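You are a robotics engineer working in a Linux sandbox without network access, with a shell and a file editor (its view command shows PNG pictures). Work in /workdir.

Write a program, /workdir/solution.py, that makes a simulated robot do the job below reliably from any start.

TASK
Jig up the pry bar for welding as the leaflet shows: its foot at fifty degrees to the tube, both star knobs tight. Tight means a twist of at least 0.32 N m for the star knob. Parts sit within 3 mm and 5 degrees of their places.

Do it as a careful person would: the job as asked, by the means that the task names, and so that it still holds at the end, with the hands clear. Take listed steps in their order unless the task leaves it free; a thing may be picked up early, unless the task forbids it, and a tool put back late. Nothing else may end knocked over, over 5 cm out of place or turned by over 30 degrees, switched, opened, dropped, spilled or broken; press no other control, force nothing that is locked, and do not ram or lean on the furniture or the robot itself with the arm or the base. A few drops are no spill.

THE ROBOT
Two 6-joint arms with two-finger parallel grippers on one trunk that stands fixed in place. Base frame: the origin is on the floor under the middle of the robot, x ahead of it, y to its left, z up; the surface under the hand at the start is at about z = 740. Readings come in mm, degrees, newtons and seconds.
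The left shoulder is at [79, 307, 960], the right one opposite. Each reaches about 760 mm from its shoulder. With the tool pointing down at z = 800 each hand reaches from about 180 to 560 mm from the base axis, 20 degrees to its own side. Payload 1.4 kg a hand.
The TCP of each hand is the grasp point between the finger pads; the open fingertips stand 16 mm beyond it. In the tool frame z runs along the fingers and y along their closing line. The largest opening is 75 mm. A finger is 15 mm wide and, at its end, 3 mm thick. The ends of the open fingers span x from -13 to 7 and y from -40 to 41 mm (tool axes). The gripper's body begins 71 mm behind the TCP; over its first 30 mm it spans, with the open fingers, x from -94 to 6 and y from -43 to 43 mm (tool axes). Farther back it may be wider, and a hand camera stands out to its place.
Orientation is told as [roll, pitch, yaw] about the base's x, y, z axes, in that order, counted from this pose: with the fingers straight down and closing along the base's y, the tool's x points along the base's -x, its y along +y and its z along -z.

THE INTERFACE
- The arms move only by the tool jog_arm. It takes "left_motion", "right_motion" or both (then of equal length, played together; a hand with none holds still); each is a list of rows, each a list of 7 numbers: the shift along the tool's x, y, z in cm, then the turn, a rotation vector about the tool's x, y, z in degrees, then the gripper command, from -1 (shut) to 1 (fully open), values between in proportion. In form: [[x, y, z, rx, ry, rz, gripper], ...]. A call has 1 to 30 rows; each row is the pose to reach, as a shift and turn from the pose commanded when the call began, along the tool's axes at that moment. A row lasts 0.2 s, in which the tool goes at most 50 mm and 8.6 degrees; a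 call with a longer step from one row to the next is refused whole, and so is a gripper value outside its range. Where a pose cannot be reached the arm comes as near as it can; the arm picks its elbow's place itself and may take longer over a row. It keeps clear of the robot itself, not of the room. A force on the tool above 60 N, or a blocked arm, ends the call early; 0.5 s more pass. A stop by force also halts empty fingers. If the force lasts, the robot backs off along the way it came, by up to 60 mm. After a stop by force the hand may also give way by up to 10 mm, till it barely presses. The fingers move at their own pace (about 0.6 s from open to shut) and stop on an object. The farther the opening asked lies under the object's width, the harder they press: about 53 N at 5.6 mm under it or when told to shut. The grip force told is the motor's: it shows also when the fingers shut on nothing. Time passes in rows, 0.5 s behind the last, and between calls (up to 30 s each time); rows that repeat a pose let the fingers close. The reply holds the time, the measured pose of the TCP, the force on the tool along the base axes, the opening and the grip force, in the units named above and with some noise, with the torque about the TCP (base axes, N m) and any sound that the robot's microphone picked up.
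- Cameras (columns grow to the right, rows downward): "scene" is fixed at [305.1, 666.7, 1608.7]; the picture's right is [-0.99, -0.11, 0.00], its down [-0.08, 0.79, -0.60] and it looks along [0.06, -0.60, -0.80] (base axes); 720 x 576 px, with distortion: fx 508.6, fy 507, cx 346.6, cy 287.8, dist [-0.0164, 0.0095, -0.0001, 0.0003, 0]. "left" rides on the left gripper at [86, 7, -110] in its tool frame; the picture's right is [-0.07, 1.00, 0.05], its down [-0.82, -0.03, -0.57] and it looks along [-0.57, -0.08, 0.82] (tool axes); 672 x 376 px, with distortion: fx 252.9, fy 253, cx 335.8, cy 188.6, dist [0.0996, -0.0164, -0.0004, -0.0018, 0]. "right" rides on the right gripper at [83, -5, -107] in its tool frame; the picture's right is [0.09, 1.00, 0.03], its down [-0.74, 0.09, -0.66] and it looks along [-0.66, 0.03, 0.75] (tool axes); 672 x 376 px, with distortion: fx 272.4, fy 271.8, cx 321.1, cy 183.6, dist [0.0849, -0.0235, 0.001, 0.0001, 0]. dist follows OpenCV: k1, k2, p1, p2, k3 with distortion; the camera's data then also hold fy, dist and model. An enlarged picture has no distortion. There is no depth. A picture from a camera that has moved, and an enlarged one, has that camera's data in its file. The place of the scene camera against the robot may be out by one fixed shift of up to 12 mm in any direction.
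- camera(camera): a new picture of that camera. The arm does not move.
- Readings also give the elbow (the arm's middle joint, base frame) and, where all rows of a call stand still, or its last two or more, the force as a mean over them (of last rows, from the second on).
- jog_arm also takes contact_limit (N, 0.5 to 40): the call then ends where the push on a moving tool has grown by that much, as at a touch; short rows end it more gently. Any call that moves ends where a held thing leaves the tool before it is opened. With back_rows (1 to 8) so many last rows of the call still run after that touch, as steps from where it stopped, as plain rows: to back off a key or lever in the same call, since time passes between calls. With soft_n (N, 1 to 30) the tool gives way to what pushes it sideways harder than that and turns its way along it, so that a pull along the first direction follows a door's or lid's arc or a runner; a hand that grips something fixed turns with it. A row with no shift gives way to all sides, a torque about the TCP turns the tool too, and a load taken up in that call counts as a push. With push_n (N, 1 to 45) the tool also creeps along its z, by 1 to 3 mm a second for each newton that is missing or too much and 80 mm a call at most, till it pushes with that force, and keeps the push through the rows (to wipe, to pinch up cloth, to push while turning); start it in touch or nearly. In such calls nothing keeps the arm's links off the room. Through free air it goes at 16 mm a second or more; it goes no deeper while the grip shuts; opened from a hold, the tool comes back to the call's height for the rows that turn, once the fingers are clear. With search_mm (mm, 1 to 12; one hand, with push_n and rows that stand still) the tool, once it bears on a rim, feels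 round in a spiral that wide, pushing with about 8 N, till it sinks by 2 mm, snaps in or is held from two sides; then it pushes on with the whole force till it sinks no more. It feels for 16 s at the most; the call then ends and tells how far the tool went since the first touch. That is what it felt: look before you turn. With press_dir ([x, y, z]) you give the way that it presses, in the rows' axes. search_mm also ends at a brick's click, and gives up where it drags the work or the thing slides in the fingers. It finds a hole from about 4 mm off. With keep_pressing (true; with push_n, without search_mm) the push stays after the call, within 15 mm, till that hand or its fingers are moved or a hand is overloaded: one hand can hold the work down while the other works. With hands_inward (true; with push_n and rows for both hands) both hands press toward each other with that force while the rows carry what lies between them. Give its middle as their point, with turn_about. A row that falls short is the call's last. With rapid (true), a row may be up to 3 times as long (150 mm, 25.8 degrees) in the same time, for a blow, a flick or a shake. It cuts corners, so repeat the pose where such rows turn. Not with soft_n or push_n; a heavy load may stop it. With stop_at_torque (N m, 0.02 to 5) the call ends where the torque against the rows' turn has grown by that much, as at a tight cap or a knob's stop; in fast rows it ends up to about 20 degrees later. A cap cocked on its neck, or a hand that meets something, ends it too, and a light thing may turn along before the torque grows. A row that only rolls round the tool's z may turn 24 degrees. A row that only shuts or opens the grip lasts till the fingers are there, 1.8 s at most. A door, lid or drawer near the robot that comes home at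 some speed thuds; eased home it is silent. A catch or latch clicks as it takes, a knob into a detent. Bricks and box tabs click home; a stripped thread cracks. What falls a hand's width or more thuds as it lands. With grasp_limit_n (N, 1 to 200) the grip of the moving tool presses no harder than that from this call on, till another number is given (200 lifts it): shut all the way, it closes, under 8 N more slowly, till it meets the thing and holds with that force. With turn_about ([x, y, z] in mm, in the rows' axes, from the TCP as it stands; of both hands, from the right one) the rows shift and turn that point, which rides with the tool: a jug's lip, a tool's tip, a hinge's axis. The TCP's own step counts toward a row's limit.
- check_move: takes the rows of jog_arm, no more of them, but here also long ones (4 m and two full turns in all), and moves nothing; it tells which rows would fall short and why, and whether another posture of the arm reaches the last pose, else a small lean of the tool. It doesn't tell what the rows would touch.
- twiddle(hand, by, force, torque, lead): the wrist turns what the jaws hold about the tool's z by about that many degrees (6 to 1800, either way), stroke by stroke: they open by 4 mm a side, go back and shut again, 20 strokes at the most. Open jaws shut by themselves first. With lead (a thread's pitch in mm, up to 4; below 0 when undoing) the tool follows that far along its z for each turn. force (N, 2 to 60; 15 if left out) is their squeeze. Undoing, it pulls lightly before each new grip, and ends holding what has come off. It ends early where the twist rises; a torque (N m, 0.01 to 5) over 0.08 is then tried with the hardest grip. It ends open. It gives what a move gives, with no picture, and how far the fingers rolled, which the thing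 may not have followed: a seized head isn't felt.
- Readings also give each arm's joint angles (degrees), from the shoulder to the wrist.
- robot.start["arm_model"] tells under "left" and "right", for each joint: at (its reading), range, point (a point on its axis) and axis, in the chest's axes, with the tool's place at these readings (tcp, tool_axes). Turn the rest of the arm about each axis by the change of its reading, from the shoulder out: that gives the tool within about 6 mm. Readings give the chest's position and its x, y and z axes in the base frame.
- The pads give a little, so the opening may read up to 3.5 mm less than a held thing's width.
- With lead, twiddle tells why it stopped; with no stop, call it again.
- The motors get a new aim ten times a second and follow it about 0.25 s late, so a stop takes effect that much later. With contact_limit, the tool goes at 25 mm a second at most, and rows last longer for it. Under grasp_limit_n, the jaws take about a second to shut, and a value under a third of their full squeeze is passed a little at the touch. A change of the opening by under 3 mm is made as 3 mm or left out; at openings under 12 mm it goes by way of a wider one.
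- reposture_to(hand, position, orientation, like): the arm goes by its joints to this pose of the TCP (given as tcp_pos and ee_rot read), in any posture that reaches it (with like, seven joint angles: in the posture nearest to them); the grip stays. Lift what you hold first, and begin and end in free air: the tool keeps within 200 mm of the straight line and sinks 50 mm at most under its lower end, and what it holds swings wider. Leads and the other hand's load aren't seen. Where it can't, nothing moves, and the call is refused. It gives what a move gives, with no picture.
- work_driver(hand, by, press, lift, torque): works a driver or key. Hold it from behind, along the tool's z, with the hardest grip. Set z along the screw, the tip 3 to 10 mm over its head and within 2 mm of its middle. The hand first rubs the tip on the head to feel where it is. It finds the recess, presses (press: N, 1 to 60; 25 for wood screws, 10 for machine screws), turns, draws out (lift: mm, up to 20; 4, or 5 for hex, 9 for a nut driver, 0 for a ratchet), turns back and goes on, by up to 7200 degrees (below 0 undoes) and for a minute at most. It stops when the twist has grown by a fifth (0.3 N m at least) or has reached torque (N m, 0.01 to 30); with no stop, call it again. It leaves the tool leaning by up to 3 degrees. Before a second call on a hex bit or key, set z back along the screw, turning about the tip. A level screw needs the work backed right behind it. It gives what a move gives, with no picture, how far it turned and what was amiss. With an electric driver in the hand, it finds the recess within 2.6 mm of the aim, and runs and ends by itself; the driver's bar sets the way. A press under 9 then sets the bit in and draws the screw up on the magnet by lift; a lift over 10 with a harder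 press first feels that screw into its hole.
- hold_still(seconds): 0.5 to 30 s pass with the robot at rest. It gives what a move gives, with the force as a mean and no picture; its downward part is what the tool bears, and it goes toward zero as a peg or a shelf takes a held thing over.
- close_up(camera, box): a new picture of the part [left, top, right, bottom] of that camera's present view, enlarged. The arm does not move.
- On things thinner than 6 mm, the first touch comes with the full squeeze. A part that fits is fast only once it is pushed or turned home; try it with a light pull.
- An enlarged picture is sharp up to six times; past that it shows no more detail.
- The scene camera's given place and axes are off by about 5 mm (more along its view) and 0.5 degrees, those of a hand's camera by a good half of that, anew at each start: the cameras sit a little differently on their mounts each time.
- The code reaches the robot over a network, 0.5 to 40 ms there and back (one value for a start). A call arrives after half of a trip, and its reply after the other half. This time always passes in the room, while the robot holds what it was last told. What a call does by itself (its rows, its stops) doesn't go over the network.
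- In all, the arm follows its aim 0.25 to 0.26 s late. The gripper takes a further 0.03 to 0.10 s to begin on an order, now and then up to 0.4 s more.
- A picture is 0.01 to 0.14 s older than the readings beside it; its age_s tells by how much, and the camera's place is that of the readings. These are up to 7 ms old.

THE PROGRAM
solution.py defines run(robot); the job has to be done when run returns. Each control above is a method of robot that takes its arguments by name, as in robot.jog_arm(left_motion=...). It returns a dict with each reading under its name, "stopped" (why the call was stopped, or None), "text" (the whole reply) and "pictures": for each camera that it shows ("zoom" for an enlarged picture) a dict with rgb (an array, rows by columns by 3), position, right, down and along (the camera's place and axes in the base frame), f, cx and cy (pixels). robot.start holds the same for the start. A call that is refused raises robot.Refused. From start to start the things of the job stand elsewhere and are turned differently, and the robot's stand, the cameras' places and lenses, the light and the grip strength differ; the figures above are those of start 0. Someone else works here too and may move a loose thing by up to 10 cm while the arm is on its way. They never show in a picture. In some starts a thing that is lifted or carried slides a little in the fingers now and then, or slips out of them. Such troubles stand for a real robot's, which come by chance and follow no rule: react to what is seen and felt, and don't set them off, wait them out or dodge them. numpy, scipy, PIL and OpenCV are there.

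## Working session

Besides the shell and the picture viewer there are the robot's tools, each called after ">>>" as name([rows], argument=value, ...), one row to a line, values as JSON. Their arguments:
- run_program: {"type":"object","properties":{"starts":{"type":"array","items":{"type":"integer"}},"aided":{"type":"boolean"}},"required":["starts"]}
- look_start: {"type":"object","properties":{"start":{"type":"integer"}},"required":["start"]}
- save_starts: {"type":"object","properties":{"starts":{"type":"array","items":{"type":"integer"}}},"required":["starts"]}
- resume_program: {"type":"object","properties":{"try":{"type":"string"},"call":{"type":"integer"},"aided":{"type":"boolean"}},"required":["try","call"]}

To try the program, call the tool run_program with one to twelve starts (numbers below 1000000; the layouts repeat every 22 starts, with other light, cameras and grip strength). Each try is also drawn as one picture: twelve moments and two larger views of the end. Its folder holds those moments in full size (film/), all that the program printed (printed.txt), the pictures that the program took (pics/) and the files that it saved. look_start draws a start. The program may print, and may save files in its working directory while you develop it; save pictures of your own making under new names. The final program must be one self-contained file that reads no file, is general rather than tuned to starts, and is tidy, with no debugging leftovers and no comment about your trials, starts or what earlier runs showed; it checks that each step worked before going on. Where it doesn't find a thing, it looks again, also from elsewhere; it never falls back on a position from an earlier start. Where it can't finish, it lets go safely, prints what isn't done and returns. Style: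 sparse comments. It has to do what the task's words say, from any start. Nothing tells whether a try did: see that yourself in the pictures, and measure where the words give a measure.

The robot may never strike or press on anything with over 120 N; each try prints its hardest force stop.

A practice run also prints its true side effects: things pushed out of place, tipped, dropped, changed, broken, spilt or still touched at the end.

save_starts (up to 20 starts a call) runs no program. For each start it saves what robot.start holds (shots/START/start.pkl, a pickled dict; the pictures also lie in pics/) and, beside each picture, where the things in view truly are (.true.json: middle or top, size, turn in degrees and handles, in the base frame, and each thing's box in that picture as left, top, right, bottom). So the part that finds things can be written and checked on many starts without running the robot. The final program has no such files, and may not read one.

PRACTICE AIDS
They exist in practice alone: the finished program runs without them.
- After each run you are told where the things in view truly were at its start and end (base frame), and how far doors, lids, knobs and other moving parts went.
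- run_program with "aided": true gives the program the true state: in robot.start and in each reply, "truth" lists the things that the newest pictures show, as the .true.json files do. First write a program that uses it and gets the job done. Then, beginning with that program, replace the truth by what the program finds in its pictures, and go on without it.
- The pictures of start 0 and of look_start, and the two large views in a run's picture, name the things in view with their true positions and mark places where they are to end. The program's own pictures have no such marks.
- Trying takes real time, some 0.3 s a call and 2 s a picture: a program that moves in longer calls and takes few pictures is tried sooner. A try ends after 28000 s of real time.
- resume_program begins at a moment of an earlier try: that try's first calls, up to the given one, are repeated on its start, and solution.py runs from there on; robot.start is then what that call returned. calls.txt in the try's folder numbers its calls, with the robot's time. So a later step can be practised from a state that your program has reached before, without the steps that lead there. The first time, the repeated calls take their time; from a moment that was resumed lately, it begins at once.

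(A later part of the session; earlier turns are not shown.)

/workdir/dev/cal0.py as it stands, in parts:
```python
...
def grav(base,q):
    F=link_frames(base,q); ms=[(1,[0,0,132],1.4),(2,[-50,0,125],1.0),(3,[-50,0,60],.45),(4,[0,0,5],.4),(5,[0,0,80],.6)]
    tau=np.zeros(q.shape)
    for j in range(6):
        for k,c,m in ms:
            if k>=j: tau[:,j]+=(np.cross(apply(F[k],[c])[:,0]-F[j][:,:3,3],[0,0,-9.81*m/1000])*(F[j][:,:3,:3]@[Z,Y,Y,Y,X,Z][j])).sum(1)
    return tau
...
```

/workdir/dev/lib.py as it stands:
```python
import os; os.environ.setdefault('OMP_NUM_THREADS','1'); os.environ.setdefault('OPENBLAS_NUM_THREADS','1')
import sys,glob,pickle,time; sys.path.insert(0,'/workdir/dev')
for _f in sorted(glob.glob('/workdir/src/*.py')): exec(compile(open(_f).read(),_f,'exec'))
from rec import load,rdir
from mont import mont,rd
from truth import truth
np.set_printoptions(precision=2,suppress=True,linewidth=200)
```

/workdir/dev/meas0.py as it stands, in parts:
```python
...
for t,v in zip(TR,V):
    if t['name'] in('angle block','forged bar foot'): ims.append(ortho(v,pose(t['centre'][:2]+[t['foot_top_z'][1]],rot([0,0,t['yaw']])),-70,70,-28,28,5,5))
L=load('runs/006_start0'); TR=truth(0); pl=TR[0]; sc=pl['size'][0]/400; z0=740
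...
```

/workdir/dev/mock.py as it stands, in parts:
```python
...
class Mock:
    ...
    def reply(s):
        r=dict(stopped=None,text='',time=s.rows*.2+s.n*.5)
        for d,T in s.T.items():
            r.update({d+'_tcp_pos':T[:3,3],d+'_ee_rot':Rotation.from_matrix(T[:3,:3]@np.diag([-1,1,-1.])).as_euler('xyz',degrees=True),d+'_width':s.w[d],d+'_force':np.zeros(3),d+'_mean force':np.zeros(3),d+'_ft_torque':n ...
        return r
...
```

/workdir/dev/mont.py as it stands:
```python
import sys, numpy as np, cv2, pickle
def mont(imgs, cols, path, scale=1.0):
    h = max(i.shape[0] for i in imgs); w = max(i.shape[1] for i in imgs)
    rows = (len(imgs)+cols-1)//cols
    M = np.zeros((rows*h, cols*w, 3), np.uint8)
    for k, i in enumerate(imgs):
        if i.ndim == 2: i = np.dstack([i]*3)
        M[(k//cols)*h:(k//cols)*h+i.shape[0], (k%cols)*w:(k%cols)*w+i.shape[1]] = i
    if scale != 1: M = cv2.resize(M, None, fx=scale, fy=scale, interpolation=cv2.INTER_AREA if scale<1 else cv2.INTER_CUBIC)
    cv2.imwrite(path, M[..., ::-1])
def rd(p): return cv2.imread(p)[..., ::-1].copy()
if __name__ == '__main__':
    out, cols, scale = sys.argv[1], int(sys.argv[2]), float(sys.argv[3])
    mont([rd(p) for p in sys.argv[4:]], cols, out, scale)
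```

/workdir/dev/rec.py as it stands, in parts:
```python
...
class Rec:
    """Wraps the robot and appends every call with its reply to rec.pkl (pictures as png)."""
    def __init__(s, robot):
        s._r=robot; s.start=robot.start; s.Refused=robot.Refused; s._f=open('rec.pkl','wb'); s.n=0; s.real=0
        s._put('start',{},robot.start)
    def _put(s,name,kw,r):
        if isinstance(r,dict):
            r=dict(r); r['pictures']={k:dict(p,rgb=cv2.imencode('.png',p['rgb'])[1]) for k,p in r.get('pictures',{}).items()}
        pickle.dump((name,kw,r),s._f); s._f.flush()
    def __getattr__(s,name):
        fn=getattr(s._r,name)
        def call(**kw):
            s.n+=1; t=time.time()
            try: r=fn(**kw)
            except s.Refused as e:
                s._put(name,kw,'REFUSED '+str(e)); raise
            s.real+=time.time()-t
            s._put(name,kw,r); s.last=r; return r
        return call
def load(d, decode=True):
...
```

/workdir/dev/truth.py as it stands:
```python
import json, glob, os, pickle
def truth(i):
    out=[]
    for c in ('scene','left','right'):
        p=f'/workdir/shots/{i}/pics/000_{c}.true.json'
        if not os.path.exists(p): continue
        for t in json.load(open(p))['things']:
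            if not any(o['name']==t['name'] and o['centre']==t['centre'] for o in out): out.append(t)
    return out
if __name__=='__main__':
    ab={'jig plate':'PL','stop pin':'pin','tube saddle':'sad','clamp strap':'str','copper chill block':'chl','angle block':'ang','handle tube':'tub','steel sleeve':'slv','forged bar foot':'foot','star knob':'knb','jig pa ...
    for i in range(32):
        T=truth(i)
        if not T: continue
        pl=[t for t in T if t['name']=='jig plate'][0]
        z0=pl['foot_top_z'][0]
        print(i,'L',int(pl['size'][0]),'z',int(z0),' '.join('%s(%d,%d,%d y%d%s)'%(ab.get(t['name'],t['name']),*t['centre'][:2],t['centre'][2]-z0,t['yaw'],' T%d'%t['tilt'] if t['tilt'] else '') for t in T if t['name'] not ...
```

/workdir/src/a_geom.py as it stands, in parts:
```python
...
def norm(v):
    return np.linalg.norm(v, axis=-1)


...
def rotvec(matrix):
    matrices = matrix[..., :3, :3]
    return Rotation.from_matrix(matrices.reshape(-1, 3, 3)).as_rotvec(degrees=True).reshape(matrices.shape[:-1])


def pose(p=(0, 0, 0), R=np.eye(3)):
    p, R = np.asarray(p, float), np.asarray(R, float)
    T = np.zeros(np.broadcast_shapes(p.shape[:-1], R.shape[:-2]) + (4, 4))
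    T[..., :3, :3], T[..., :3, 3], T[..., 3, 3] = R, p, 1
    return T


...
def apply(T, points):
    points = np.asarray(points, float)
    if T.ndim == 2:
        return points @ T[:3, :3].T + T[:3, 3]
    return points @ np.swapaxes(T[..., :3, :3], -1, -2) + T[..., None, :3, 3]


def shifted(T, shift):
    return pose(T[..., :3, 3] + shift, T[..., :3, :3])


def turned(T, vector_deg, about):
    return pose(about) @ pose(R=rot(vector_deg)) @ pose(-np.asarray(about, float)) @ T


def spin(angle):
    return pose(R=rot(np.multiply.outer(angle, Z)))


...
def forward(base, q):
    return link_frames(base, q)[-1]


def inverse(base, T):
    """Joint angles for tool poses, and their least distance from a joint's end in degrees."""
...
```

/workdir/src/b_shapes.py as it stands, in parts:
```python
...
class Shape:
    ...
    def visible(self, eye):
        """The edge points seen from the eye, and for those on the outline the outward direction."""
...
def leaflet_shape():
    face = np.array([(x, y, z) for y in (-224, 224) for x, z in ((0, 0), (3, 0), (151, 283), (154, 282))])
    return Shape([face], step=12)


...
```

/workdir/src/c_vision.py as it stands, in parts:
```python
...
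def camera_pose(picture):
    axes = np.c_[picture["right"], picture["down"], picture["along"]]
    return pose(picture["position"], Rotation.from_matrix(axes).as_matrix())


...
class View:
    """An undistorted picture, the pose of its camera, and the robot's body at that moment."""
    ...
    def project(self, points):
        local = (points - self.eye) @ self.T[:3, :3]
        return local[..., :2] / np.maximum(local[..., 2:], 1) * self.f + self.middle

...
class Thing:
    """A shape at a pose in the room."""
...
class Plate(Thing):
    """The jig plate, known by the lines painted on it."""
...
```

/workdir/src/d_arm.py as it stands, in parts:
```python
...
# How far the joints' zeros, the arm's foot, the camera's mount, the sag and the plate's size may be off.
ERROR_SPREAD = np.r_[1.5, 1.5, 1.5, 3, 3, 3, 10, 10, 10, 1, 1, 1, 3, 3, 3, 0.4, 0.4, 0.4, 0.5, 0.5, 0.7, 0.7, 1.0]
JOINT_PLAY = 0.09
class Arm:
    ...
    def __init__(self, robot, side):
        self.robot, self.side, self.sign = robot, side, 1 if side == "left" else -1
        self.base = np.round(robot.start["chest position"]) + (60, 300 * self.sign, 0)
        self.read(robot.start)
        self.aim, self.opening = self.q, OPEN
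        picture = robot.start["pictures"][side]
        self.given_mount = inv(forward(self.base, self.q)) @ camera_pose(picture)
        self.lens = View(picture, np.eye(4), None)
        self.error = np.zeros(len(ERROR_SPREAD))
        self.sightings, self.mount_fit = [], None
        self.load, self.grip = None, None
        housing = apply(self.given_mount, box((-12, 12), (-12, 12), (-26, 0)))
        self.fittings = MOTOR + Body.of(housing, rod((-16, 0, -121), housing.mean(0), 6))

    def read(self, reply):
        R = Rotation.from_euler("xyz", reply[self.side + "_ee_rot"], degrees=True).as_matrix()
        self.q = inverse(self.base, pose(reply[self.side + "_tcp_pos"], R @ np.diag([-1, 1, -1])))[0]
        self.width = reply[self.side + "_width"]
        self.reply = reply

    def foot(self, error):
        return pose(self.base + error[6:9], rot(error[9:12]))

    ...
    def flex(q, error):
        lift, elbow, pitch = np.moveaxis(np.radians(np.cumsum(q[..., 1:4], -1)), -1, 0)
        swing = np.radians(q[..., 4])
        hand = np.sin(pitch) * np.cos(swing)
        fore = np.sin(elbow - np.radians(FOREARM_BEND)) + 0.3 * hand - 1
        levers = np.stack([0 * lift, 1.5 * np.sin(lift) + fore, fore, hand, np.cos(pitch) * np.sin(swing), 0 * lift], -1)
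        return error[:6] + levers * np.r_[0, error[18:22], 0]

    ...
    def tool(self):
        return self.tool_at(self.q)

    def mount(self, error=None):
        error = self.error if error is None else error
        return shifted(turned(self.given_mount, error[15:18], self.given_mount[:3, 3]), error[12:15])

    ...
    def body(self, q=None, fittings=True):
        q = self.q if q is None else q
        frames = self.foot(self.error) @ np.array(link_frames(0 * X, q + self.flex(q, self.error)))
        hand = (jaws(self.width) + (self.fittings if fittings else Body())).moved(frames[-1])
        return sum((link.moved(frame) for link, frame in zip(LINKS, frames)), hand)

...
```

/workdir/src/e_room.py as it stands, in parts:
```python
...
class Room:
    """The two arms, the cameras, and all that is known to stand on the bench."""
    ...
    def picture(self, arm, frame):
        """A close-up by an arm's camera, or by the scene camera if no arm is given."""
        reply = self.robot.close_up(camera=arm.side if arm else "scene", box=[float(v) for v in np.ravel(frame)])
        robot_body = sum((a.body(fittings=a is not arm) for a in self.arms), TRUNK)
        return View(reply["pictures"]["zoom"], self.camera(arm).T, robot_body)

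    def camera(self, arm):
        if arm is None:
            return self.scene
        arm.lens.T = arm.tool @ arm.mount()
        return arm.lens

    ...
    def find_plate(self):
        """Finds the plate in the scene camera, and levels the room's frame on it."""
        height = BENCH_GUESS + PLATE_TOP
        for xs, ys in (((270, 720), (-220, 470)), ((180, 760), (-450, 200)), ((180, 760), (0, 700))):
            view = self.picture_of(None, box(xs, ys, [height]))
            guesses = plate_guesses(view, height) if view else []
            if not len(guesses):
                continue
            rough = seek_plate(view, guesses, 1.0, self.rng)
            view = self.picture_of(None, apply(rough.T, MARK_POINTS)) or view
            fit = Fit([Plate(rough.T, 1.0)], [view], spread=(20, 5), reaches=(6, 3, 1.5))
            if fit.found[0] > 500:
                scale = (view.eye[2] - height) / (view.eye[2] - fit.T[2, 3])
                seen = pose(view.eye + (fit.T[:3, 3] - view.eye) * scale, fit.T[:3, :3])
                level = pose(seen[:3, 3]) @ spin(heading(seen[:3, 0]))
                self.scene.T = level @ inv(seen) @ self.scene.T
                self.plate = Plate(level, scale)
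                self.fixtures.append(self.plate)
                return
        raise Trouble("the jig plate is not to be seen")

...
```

```bash
cd /workdir && cat runs/013*/log.txt; cat > dev/sv.py <<'EOF'
from lib import *
from rec import *
class Stub: pass
def survey(d):
    """Room, views and truth (in the room's frame) of a recorded survey."""
    D=pickle.load(open(d+'/survey.pkl','rb')); L=load(d,False); r=Stub(); r.start=dict(L[0][2],pictures={k:dict(p,rgb=cv2.imdecode(p['rgb'],1)) for k,p in L[0][2]['pictures'].items()})
    R=Room(r); R.scene.T=D['scene']; R.plate=Plate(*D['plate']); R.fixtures=[R.plate,Thing('leaflet',leaflet_shape(),D['leaflet'])]; R.bench=R.plate.T[2,3]-PLATE_TOP*R.plate.scale
    for a,s in zip(R.arms,D['arms']): a.error=s['error']; a.sightings=s['sightings']
    V=[]
    for v in D['views']:
        for a,q,w in zip(R.arms,v['qs'],v['ws']): a.q,a.width=q,w
        arm={a.side:a for a in R.arms}.get(v['side'])
        w=View(dict(v,rgb=cv2.imdecode(v['png'],1)),R.camera(arm).T,sum((a.body(fittings=a is not arm) for a in R.arms),TRUNK)); w.tag=v['tag']; w.arm=arm; V.append(w)
        if arm: w.q,w.width=arm.q,arm.width
    T=[]
    for _,_,r in L[::-1]:
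        for t in r.get('truth',[]):
            if not any(o['name']==t['name'] and norm(np.subtract(o['centre'],t['centre']))<12 for o in T): T.append(dict(t))
    pl=[t for t in T if t['name']=='jig plate'][0]; s=pl['size'][0]/400
    M=R.plate.T@inv(pose(np.add(pl['centre'],[0,0,-18*s]))@spin(pl['yaw']))
    K={'stop pin':'pin','tube saddle':'saddle','clamp strap':'strap','copper chill block':'chill','angle block':'block','handle tube':'tube','steel sleeve':'sleeve','forged bar foot':'foot','star knob':'knob'}
    for t in T: t['c']=apply(M,t['centre']); t['kind']=K.get(t['name'],t['name'])
    R.true_scale=s
    return R,V,T
def draw(im,v,thing,col=(255,0,255),T=None):
    T=thing.T if T is None else T; i,_=thing.shape.visible(apply(inv(T),v.eye)); s=thing.shape
    a=v.project(apply(T,s.points[i]-s.tangents[i]*s.lengths[i,None]*.3)); b=v.project(apply(T,s.points[i]+s.tangents[i]*s.lengths[i,None]*.3))
    for p,q in zip(a,b):
        if np.abs(p).max()<3000: cv2.line(im,tuple(int(x*16) for x in p),tuple(int(x*16) for x in q),col,1,cv2.LINE_AA,4)
    return im
def drawbody(im,v,body,col=(0,255,255)):
    for c,_ in body.solids:
        if ((c-v.eye)@v.T[:3,2]).min()>5: cv2.polylines(im,[cv2.convexHull((v.project(c)*16).astype(np.int32))],True,col,1,cv2.LINE_AA,4)
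    return im
EOF
cat > dev/t2.py <<'EOF'
from sv import *
R,V,T=survey('runs/013_start17')
mont([drawbody(v.rgb.copy(),v,v.robot_body) for v in V if v.tag=='full'],4,'pics/m1.png',.7)
print([(t['name'],t['size'],t['centre']) for t in T if t['kind']==t['name']])
EOF
python dev/t2.py
```

```text
   6    0    5 plate 0.9695568396547872
  86    5   45 factors [np.float64(0.9953603018312777), np.float64(1.0069944164464515)] [386.02 390.54]
  86    5   45 [-0.11  1.01 -0.15  4.05  0.31  2.08  7.59  4.76 -5.35  0.2  -1.37 -0.05  0.7  -2.41 -2.38  0.14 -0.29  0.13  0.29 -0.09  1.03  0.46 -0.  ]
  86    5   45 [ 0.13 -0.65  0.78  0.51  1.29 -0.09 -5.63  7.43 -3.77 -0.11 -0.26  0.06  5.25  0.28 -0.6   0.17  0.07 -0.03  0.02 -0.02  0.05  0.4   0.  ]
 134    6  114 done
   7    0    5 plate 0.9202145637645596
  64    4   41 factors [np.float64(1.0166738699924132), np.float64(1.0034441144016908)] [374.22 369.35]
  64    4   41 [  0.37   0.12  -0.05  -3.99   0.83  -1.6  -31.69   4.37  -8.51   0.23  -0.27   0.17  -2.2   -1.37   4.22  -0.2    0.12   0.02   0.15  -0.09   0.74   0.3    0.  ]
  64    4   41 [  0.05  -0.71   0.52   3.44  -0.92   2.06   0.88  -0.04 -14.26  -0.17  -0.33   0.02   2.09   0.63   1.09   0.27   0.46   0.     0.4   -0.02   0.54   0.16  -0.  ]
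 119    6  110 done
[('jig plate', [371.0, 185.0, 78.0], [458.0, 80.0, 788.0]), ('jig parts board', [195.0, 296.0, 49.0], [518.0, -264.0, 773.0]), ('leaflet', [453.0, 208.0, 286.0], [768.0, 129.0, 892.0]), ('bar parts board', [213.0, 339.0, 25.0], [380.0, 400.0, 761.0])]
```

View /workdir/pics/m1.png

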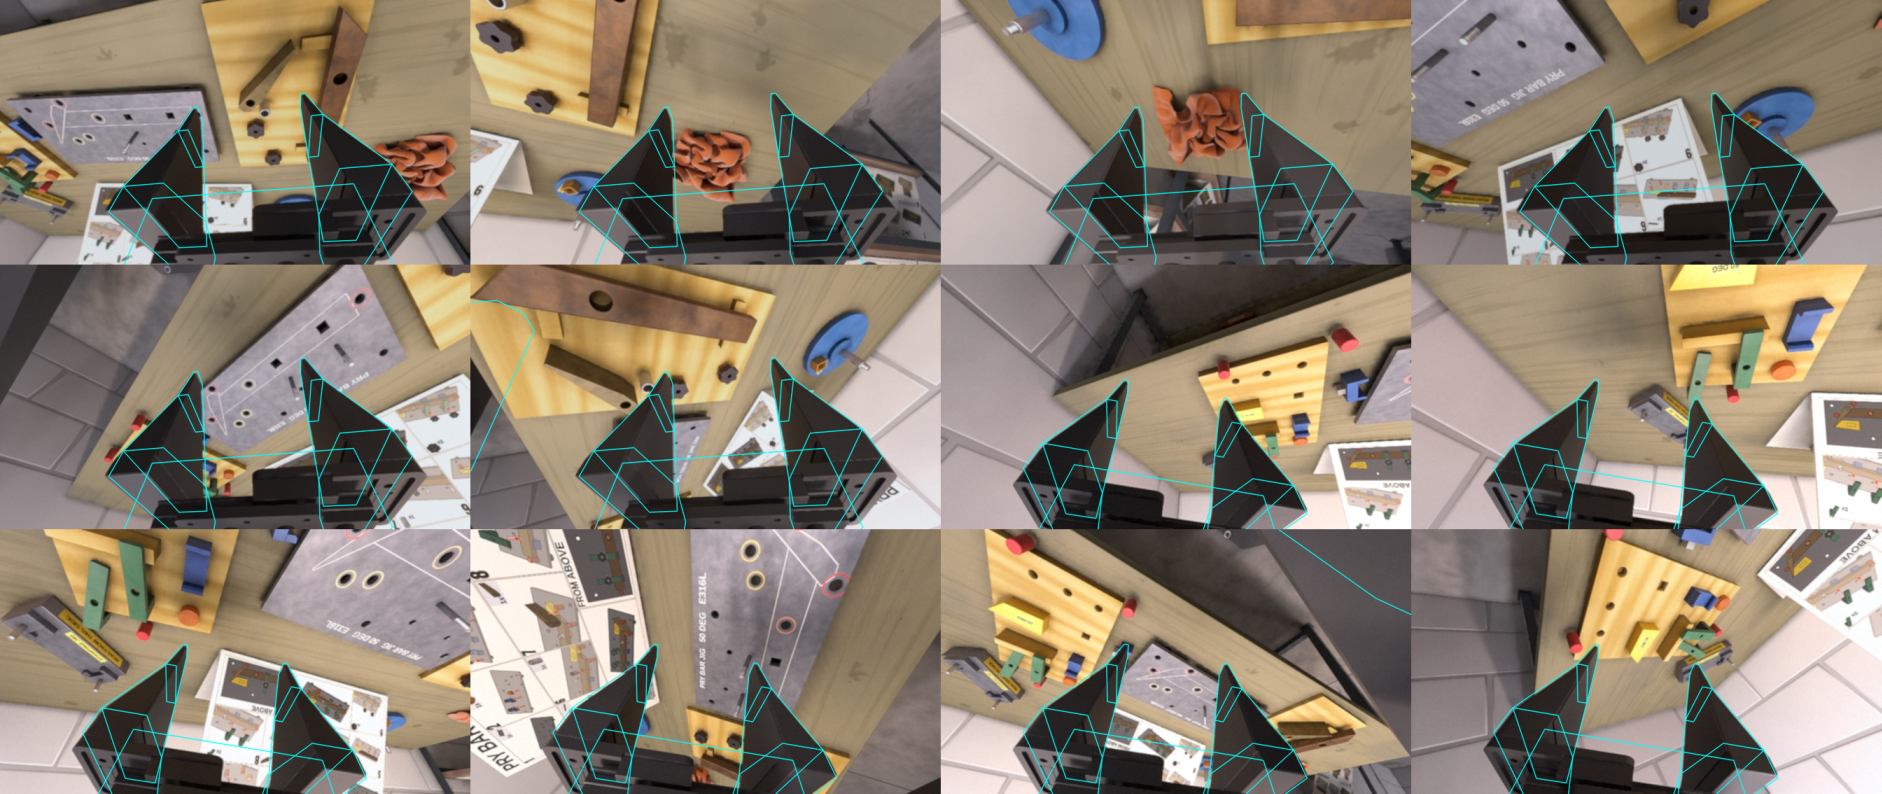

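```bash
cd /workdir && cat > dev/cal1.py <<'EOF'
from lib import *
from scipy.optimize import least_squares
from cal0 import grav
class Stub: pass
def collect(d):
    if os.path.exists(d+'/cal1.pkl'): return pickle.load(open(d+'/cal1.pkl','rb'))
    L=load(d); TP,sc,O=pickle.load(open(d+'/cal.pkl','rb')); r=Stub(); r.start=L[0][2]; A={s:Arm(r,s) for s in ('left','right')}; out={s:[] for s in A}; O=iter(O)
    for n,k,r in L:
        if n=='jog_arm': last=r
        if n=='close_up' and k['camera']!='scene':
            a=A[k['camera']]; q0=a.q; a.read(last); o=next(O); p=r['pictures']['zoom']; v=View(p,a.tool@a.mount(),a.body(fittings=False))
            f=Fit([Plate(v.T@inv(o['cam'])@o['T'],sc)],[v],spread=(20,5),reaches=(3,1.5,1,1))
            if f.found[0]>300: out[a.side].append((a.q,np.sign(a.q-q0),inv(v.T)@f.T,f.covariance,apply(inv(f.T),f.centre)))
    res=(TP,sc,{s:(A[s].base,A[s].given_mount,[np.array(c) for c in zip(*out[s])]) for s in A}); pickle.dump(res,open(d+'/cal1.pkl','wb')); return res
SIG=dict(off=[3]*6,cam=[3]*3+[.4]*3,base=[15]*3+[1]*3,s=[2],comp=[1e-3,.3,.3,1,1,1],gain=[1]*6,lash=[.3]*6,dirn=[.3]*6,sin=[1]*12,link=[2]*15,skew=[.5]*15,len=[3,3])
def fk(q,p):
    bend=np.radians(FOREARM_BEND); chain=[(0*Z,Z),(SHOULDER*X,Y),((UPPER_ARM+p['len'][0])*Z,Y),((FOREARM+p['len'][1])*np.array([-np.sin(bend),0,np.cos(bend)]),Y),(WRIST*Z,X),(0*Z,Z)]; T=np.eye(4)
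    for i,(o,ax) in enumerate(chain):
        T=T@pose(o)
        if i: T=T@pose(p['link'][3*i-3:3*i],rot(p['skew'][3*i-3:3*i]))
        T=T@pose(R=rot(q[...,i,None]*ax))
    return T@pose(TOOL)
def solve(d,side,keys,show=()):
    TP,sc,D=collect(d); base,C,(q,dr,S,cov,cen)=D[side]; tau=grav(base,q); sig=np.concatenate([SIG[k] for k in keys]); c=apply(TP,cen[0]); T0=forward(base,q)
    N=forward(base,q[:,None]+.05*np.eye(6))@inv(T0)[:,None]; P=np.concatenate([apply(N,[c])[...,0,:]-c,rotvec(N)],-1); W=np.linalg.inv(np.linalg.cholesky(cov+P.transpose(0,2,1)@P))
    def un(x):
        p={k:np.zeros(len(v)) for k,v in SIG.items()}; i=0
        for k in keys: p[k]=(x*sig)[i:i+len(SIG[k])]; i+=len(SIG[k])
        return p
    def M(x):
        p=un(x); r=np.radians(q); qq=q+p['off']+p['comp']*tau+p['gain']/100*(q-q.mean(0))+p['lash']*np.tanh(tau/.03)+p['dirn']*dr+p['sin'][:6]*np.sin(r)+p['sin'][6:]*np.cos(r)
        cam=pose(base+p['base'][:3],rot(p['base'][3:]))@fk(qq,p)@shifted(turned(C,p['cam'][3:],C[:3,3]),p['cam'][:3])
        return cam@pose(S[:,:3,3]*(1+p['s'][0]/100),S[:,:3,:3])@inv(TP)
    def res(x):
        m=M(x); return np.r_[(W@np.c_[apply(m,[c])[:,0]-c,rotvec(m)][...,None]).ravel(),x]
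    r=least_squares(res,np.zeros(len(sig)),loss='soft_l1',f_scale=2,max_nfev=30); E=inv(T0)@M(r.x)@T0; p=un(r.x)
    Jq=np.linalg.solve(P.transpose(0,2,1)/.05,np.c_[apply(M(r.x),[c])[:,0]-c,rotvec(M(r.x))][...,None])[...,0]
    print(d[-7:],side[0],'%-28s'%'+'.join(keys[4:]),'chi %.2f'%np.sqrt(np.mean(r.fun**2)),E[:,:3,3].std(0),Jq.std(0),'s %.2f'%p['s'][0],*[f'{k}{p[k]}' for k in show])
if __name__=='__main__':
  for d in sorted(glob.glob('runs/006*'))[:2]:
    for side in ('left','right'):
        for ex in ([],['comp'],['comp','dirn'],['comp','dirn','lash'],['comp','dirn','len'],['comp','dirn','link'],['comp','dirn','skew'],['comp','dirn','gain'],['comp','dirn','sin']): solve(d,side,['off','cam','base','s']+ex,['base'] if not ex else ex[-1:] if len(SIG[ex[-1]])<7 else [])
EOF
python dev/cal1.py
```

```text
_start0 l                              chi 1.09 [0.56 0.52 0.79] [0.14 0.29 0.46 0.36 0.15 0.16] s -0.30 base[-12.46   4.33  -1.88   0.47  -0.23   0.01]
_start0 l comp                         chi 0.98 [0.58 0.57 0.7 ] [0.14 0.27 0.45 0.34 0.15 0.17] s -0.43 comp[0.   0.04 0.08 0.2  0.71 0.  ]
_start0 l comp+dirn                    chi 0.84 [0.54 0.54 0.65] [0.13 0.25 0.41 0.33 0.14 0.15] s -0.43 dirn[-0.06 -0.01  0.01  0.02 -0.06 -0.06]
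_start0 l comp+dirn+lash               chi 0.81 [0.54 0.53 0.65] [0.12 0.25 0.41 0.32 0.14 0.16] s -0.41 lash[ 0.    0.   -0.    0.06  0.08  0.  ]
_start0 l comp+dirn+len                chi 0.82 [0.55 0.53 0.62] [0.13 0.24 0.39 0.29 0.14 0.16] s -0.90 len[-1.87 -0.29]
_start0 l comp+dirn+link               chi 0.80 [0.55 0.53 0.61] [0.13 0.24 0.39 0.3  0.14 0.15] s -0.72
_start0 l comp+dirn+skew               chi 0.77 [0.53 0.5  0.66] [0.13 0.23 0.39 0.32 0.13 0.14] s -0.36
_start0 l comp+dirn+gain               chi 0.81 [0.54 0.53 0.67] [0.12 0.24 0.39 0.31 0.13 0.17] s -0.85 gain[-0.27 -0.31 -0.55 -0.24 -0.55 -0.04]
_start0 l comp+dirn+sin                chi 0.77 [0.47 0.48 0.66] [0.11 0.23 0.37 0.29 0.13 0.16] s -0.96
_start0 r                              chi 1.14 [0.96 0.51 0.62] [0.18 0.19 0.28 0.26 0.2  0.11] s 0.13 base[12.5   1.38 -7.04 -0.21 -0.19  0.01]
_start0 r comp                         chi 1.04 [0.95 0.53 0.62] [0.18 0.19 0.26 0.24 0.19 0.14] s 0.17 comp[-0.    0.03 -0.03  0.3   0.72  0.  ]
_start0 r comp+dirn                    chi 0.82 [0.88 0.54 0.65] [0.15 0.19 0.29 0.26 0.16 0.12] s 0.07 dirn[-0.11 -0.03 -0.   -0.02 -0.06 -0.04]
_start0 r comp+dirn+lash               chi 0.77 [0.87 0.56 0.67] [0.15 0.19 0.29 0.27 0.16 0.12] s 0.00 lash[ 0.   -0.    0.    0.02  0.12  0.  ]
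_start0 r comp+dirn+len                chi 0.81 [0.88 0.53 0.64] [0.15 0.19 0.28 0.26 0.16 0.11] s -0.40 len[-1.29 -1.22]
_start0 r comp+dirn+link               chi 0.77 [0.86 0.48 0.57] [0.14 0.17 0.26 0.24 0.16 0.11] s -0.02
_start0 r comp+dirn+skew               chi 0.77 [0.84 0.52 0.61] [0.15 0.18 0.27 0.25 0.16 0.11] s 0.03
_start0 r comp+dirn+gain               chi 0.78 [0.86 0.52 0.62] [0.15 0.19 0.27 0.24 0.16 0.11] s -0.07 gain[ 0.15 -0.03 -0.24 -0.4  -0.66  0.05]
_start0 r comp+dirn+sin                chi 0.73 [0.84 0.49 0.6 ] [0.15 0.18 0.26 0.23 0.16 0.12] s -0.05
start13 l                              chi 1.24 [0.89 0.9  0.84] [0.25 0.25 0.49 0.45 0.25 0.23] s 0.11 base[ 3.61 -0.42 -6.42  0.02 -0.01  0.04]
start13 l comp                         chi 1.07 [0.83 0.91 0.87] [0.23 0.24 0.49 0.44 0.22 0.22] s 0.01 comp[0.   0.03 0.05 0.44 1.02 0.  ]
start13 l comp+dirn                    chi 1.01 [0.8  0.87 0.88] [0.23 0.25 0.5  0.46 0.22 0.21] s -0.03 dirn[-0.05 -0.02 -0.01 -0.01 -0.04 -0.02]
start13 l comp+dirn+lash               chi 0.93 [0.74 0.87 0.85] [0.22 0.25 0.49 0.44 0.22 0.21] s -0.11 lash[-0.    0.    0.    0.18  0.08  0.  ]
start13 l comp+dirn+len                chi 0.99 [0.79 0.86 0.85] [0.22 0.25 0.48 0.44 0.22 0.21] s -0.13 len[-0.89  0.77]
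start13 l comp+dirn+link               chi 0.96 [0.78 0.84 0.85] [0.22 0.24 0.47 0.43 0.22 0.21] s -0.25
start13 l comp+dirn+skew               chi 0.96 [0.79 0.85 0.88] [0.22 0.25 0.49 0.45 0.22 0.22] s -0.04
start13 l comp+dirn+gain               chi 0.97 [0.76 0.88 0.85] [0.22 0.24 0.47 0.43 0.22 0.22] s -0.17 gain[ 0.12 -0.07 -0.17  0.51 -0.46 -0.  ]
start13 l comp+dirn+sin                chi 0.94 [0.76 0.86 0.84] [0.22 0.23 0.47 0.41 0.22 0.21] s -0.24
start13 r                              chi 1.31 [0.79 1.   0.81] [0.16 0.59 1.09 0.82 0.27 0.17] s -0.15 base[12.78  0.09 -9.71 -0.1  -0.65 -0.05]
start13 r comp                         chi 1.13 [0.81 0.97 0.74] [0.16 0.53 1.02 0.76 0.23 0.16] s -0.04 comp[0.   0.05 0.14 0.14 1.1  0.  ]
start13 r comp+dirn                    chi 1.06 [0.79 1.   0.74] [0.16 0.53 1.01 0.75 0.22 0.16] s -0.05 dirn[-0.03 -0.02  0.01  0.02 -0.07 -0.04]
start13 r comp+dirn+lash               chi 0.99 [0.76 0.99 0.72] [0.16 0.52 1.   0.74 0.22 0.16] s -0.08 lash[ 0.    0.   -0.    0.03  0.15  0.  ]
start13 r comp+dirn+len                chi 1.05 [0.79 0.99 0.74] [0.16 0.53 1.   0.74 0.22 0.16] s -0.19 len[-0.4  -0.28]
start13 r comp+dirn+link               chi 1.00 [0.8  0.99 0.69] [0.16 0.52 1.   0.74 0.22 0.16] s -0.15
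start13 r comp+dirn+skew               chi 1.00 [0.78 0.96 0.73] [0.16 0.53 1.01 0.75 0.22 0.16] s -0.05
start13 r comp+dirn+gain               chi 1.02 [0.77 0.98 0.72] [0.16 0.5  0.95 0.71 0.22 0.16] s -0.29 gain[ 0.1  -0.3  -0.35 -0.09 -1.    0.02]
start13 r comp+dirn+sin                chi 0.98 [0.77 0.97 0.71] [0.16 0.5  0.95 0.71 0.21 0.14] s -0.25
```

```bash
cd /workdir && cat > dev/t2.py <<'EOF'
from sv import *
R,V,T=survey('runs/013_start12')
F=[v for v in V if v.tag=='finger']
mont([F[0].rgb,drawbody(F[1].rgb.copy(),F[1],F[1].robot_body),(255*(F[3].rgb/255.)**.5).astype(np.uint8),(255*(F[5].rgb/255.)**.5).astype(np.uint8)],2,'pics/m1.png',1.1)
EOF
python dev/t2.py
```

```text
(no output)
```

View /workdir/pics/m1.png

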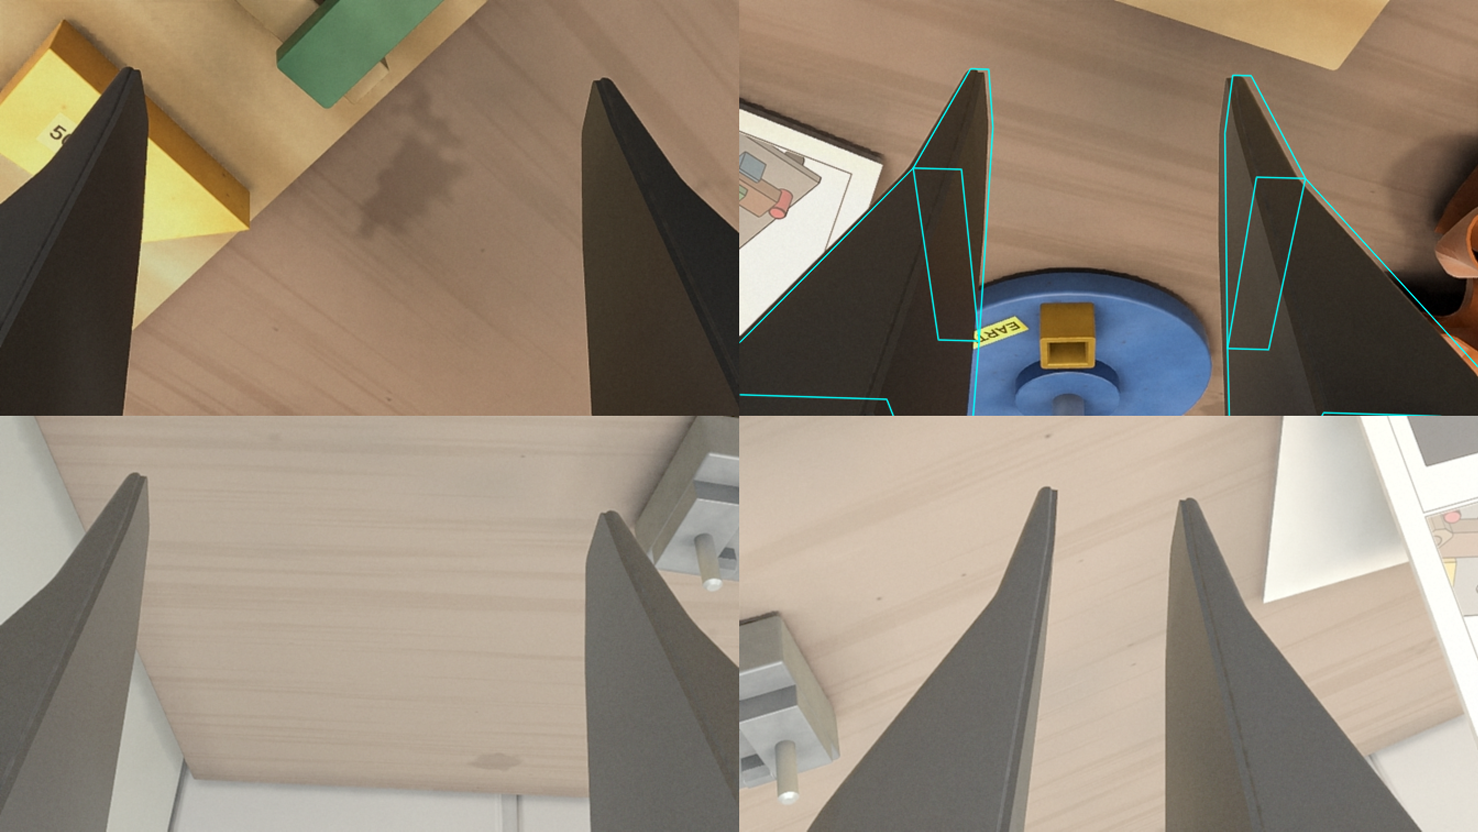

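```bash
cd /workdir && python - <<'EOF'
s=open('/workdir/src/d_arm.py').read()
s=s.replace("ERROR_SPREAD = np.r_[1.5, 1.5, 1.5, 3, 3, 3, 10, 10, 10, 1, 1, 1, 3, 3, 3, 0.4, 0.4, 0.4, 0.5, 0.5, 0.7, 0.7, 1.0]",
"ERROR_SPREAD = np.r_[2, 1.5, 1.5, 3, 3, 3, 20, 12, 12, 0.6, 0.8, 1, 2, 2, 2, 0.3, 0.3, 0.3, 0.2, 0.2, 0.3, 0.3, 1]\nSAG = np.array([0.15, 0.15, 0.45, 0.45])")
s=s.replace("np.r_[0, error[18:22], 0]","np.r_[0, SAG + error[18:22], 0]")
s=s.replace('''    def foot(self, error):''','''    def read_picture(self, picture):
        """A picture tells the arm's posture afresh."""
        self.q = inverse(self.base, camera_pose(picture) @ inv(self.given_mount))[0]

    def foot(self, error):''')
open('/workdir/src/d_arm.py','w').write(s)
s=open('/workdir/src/e_room.py').read()
s=s.replace('''        robot_body = sum((a.body(fit''','''        if arm:
            arm.read_picture(reply["pictures"]["zoom"])
        robot_body = sum((a.body(fit''')
open('/workdir/src/e_room.py','w').write(s)
EOF
rm -rf runs/009* runs/011* runs/012*; (for i in $(seq 1 12); do sleep 20; free -m | sed -n 2p; uptime; done > /tmp/mem.log 2>&1 &)
```

```text
(no output)
```

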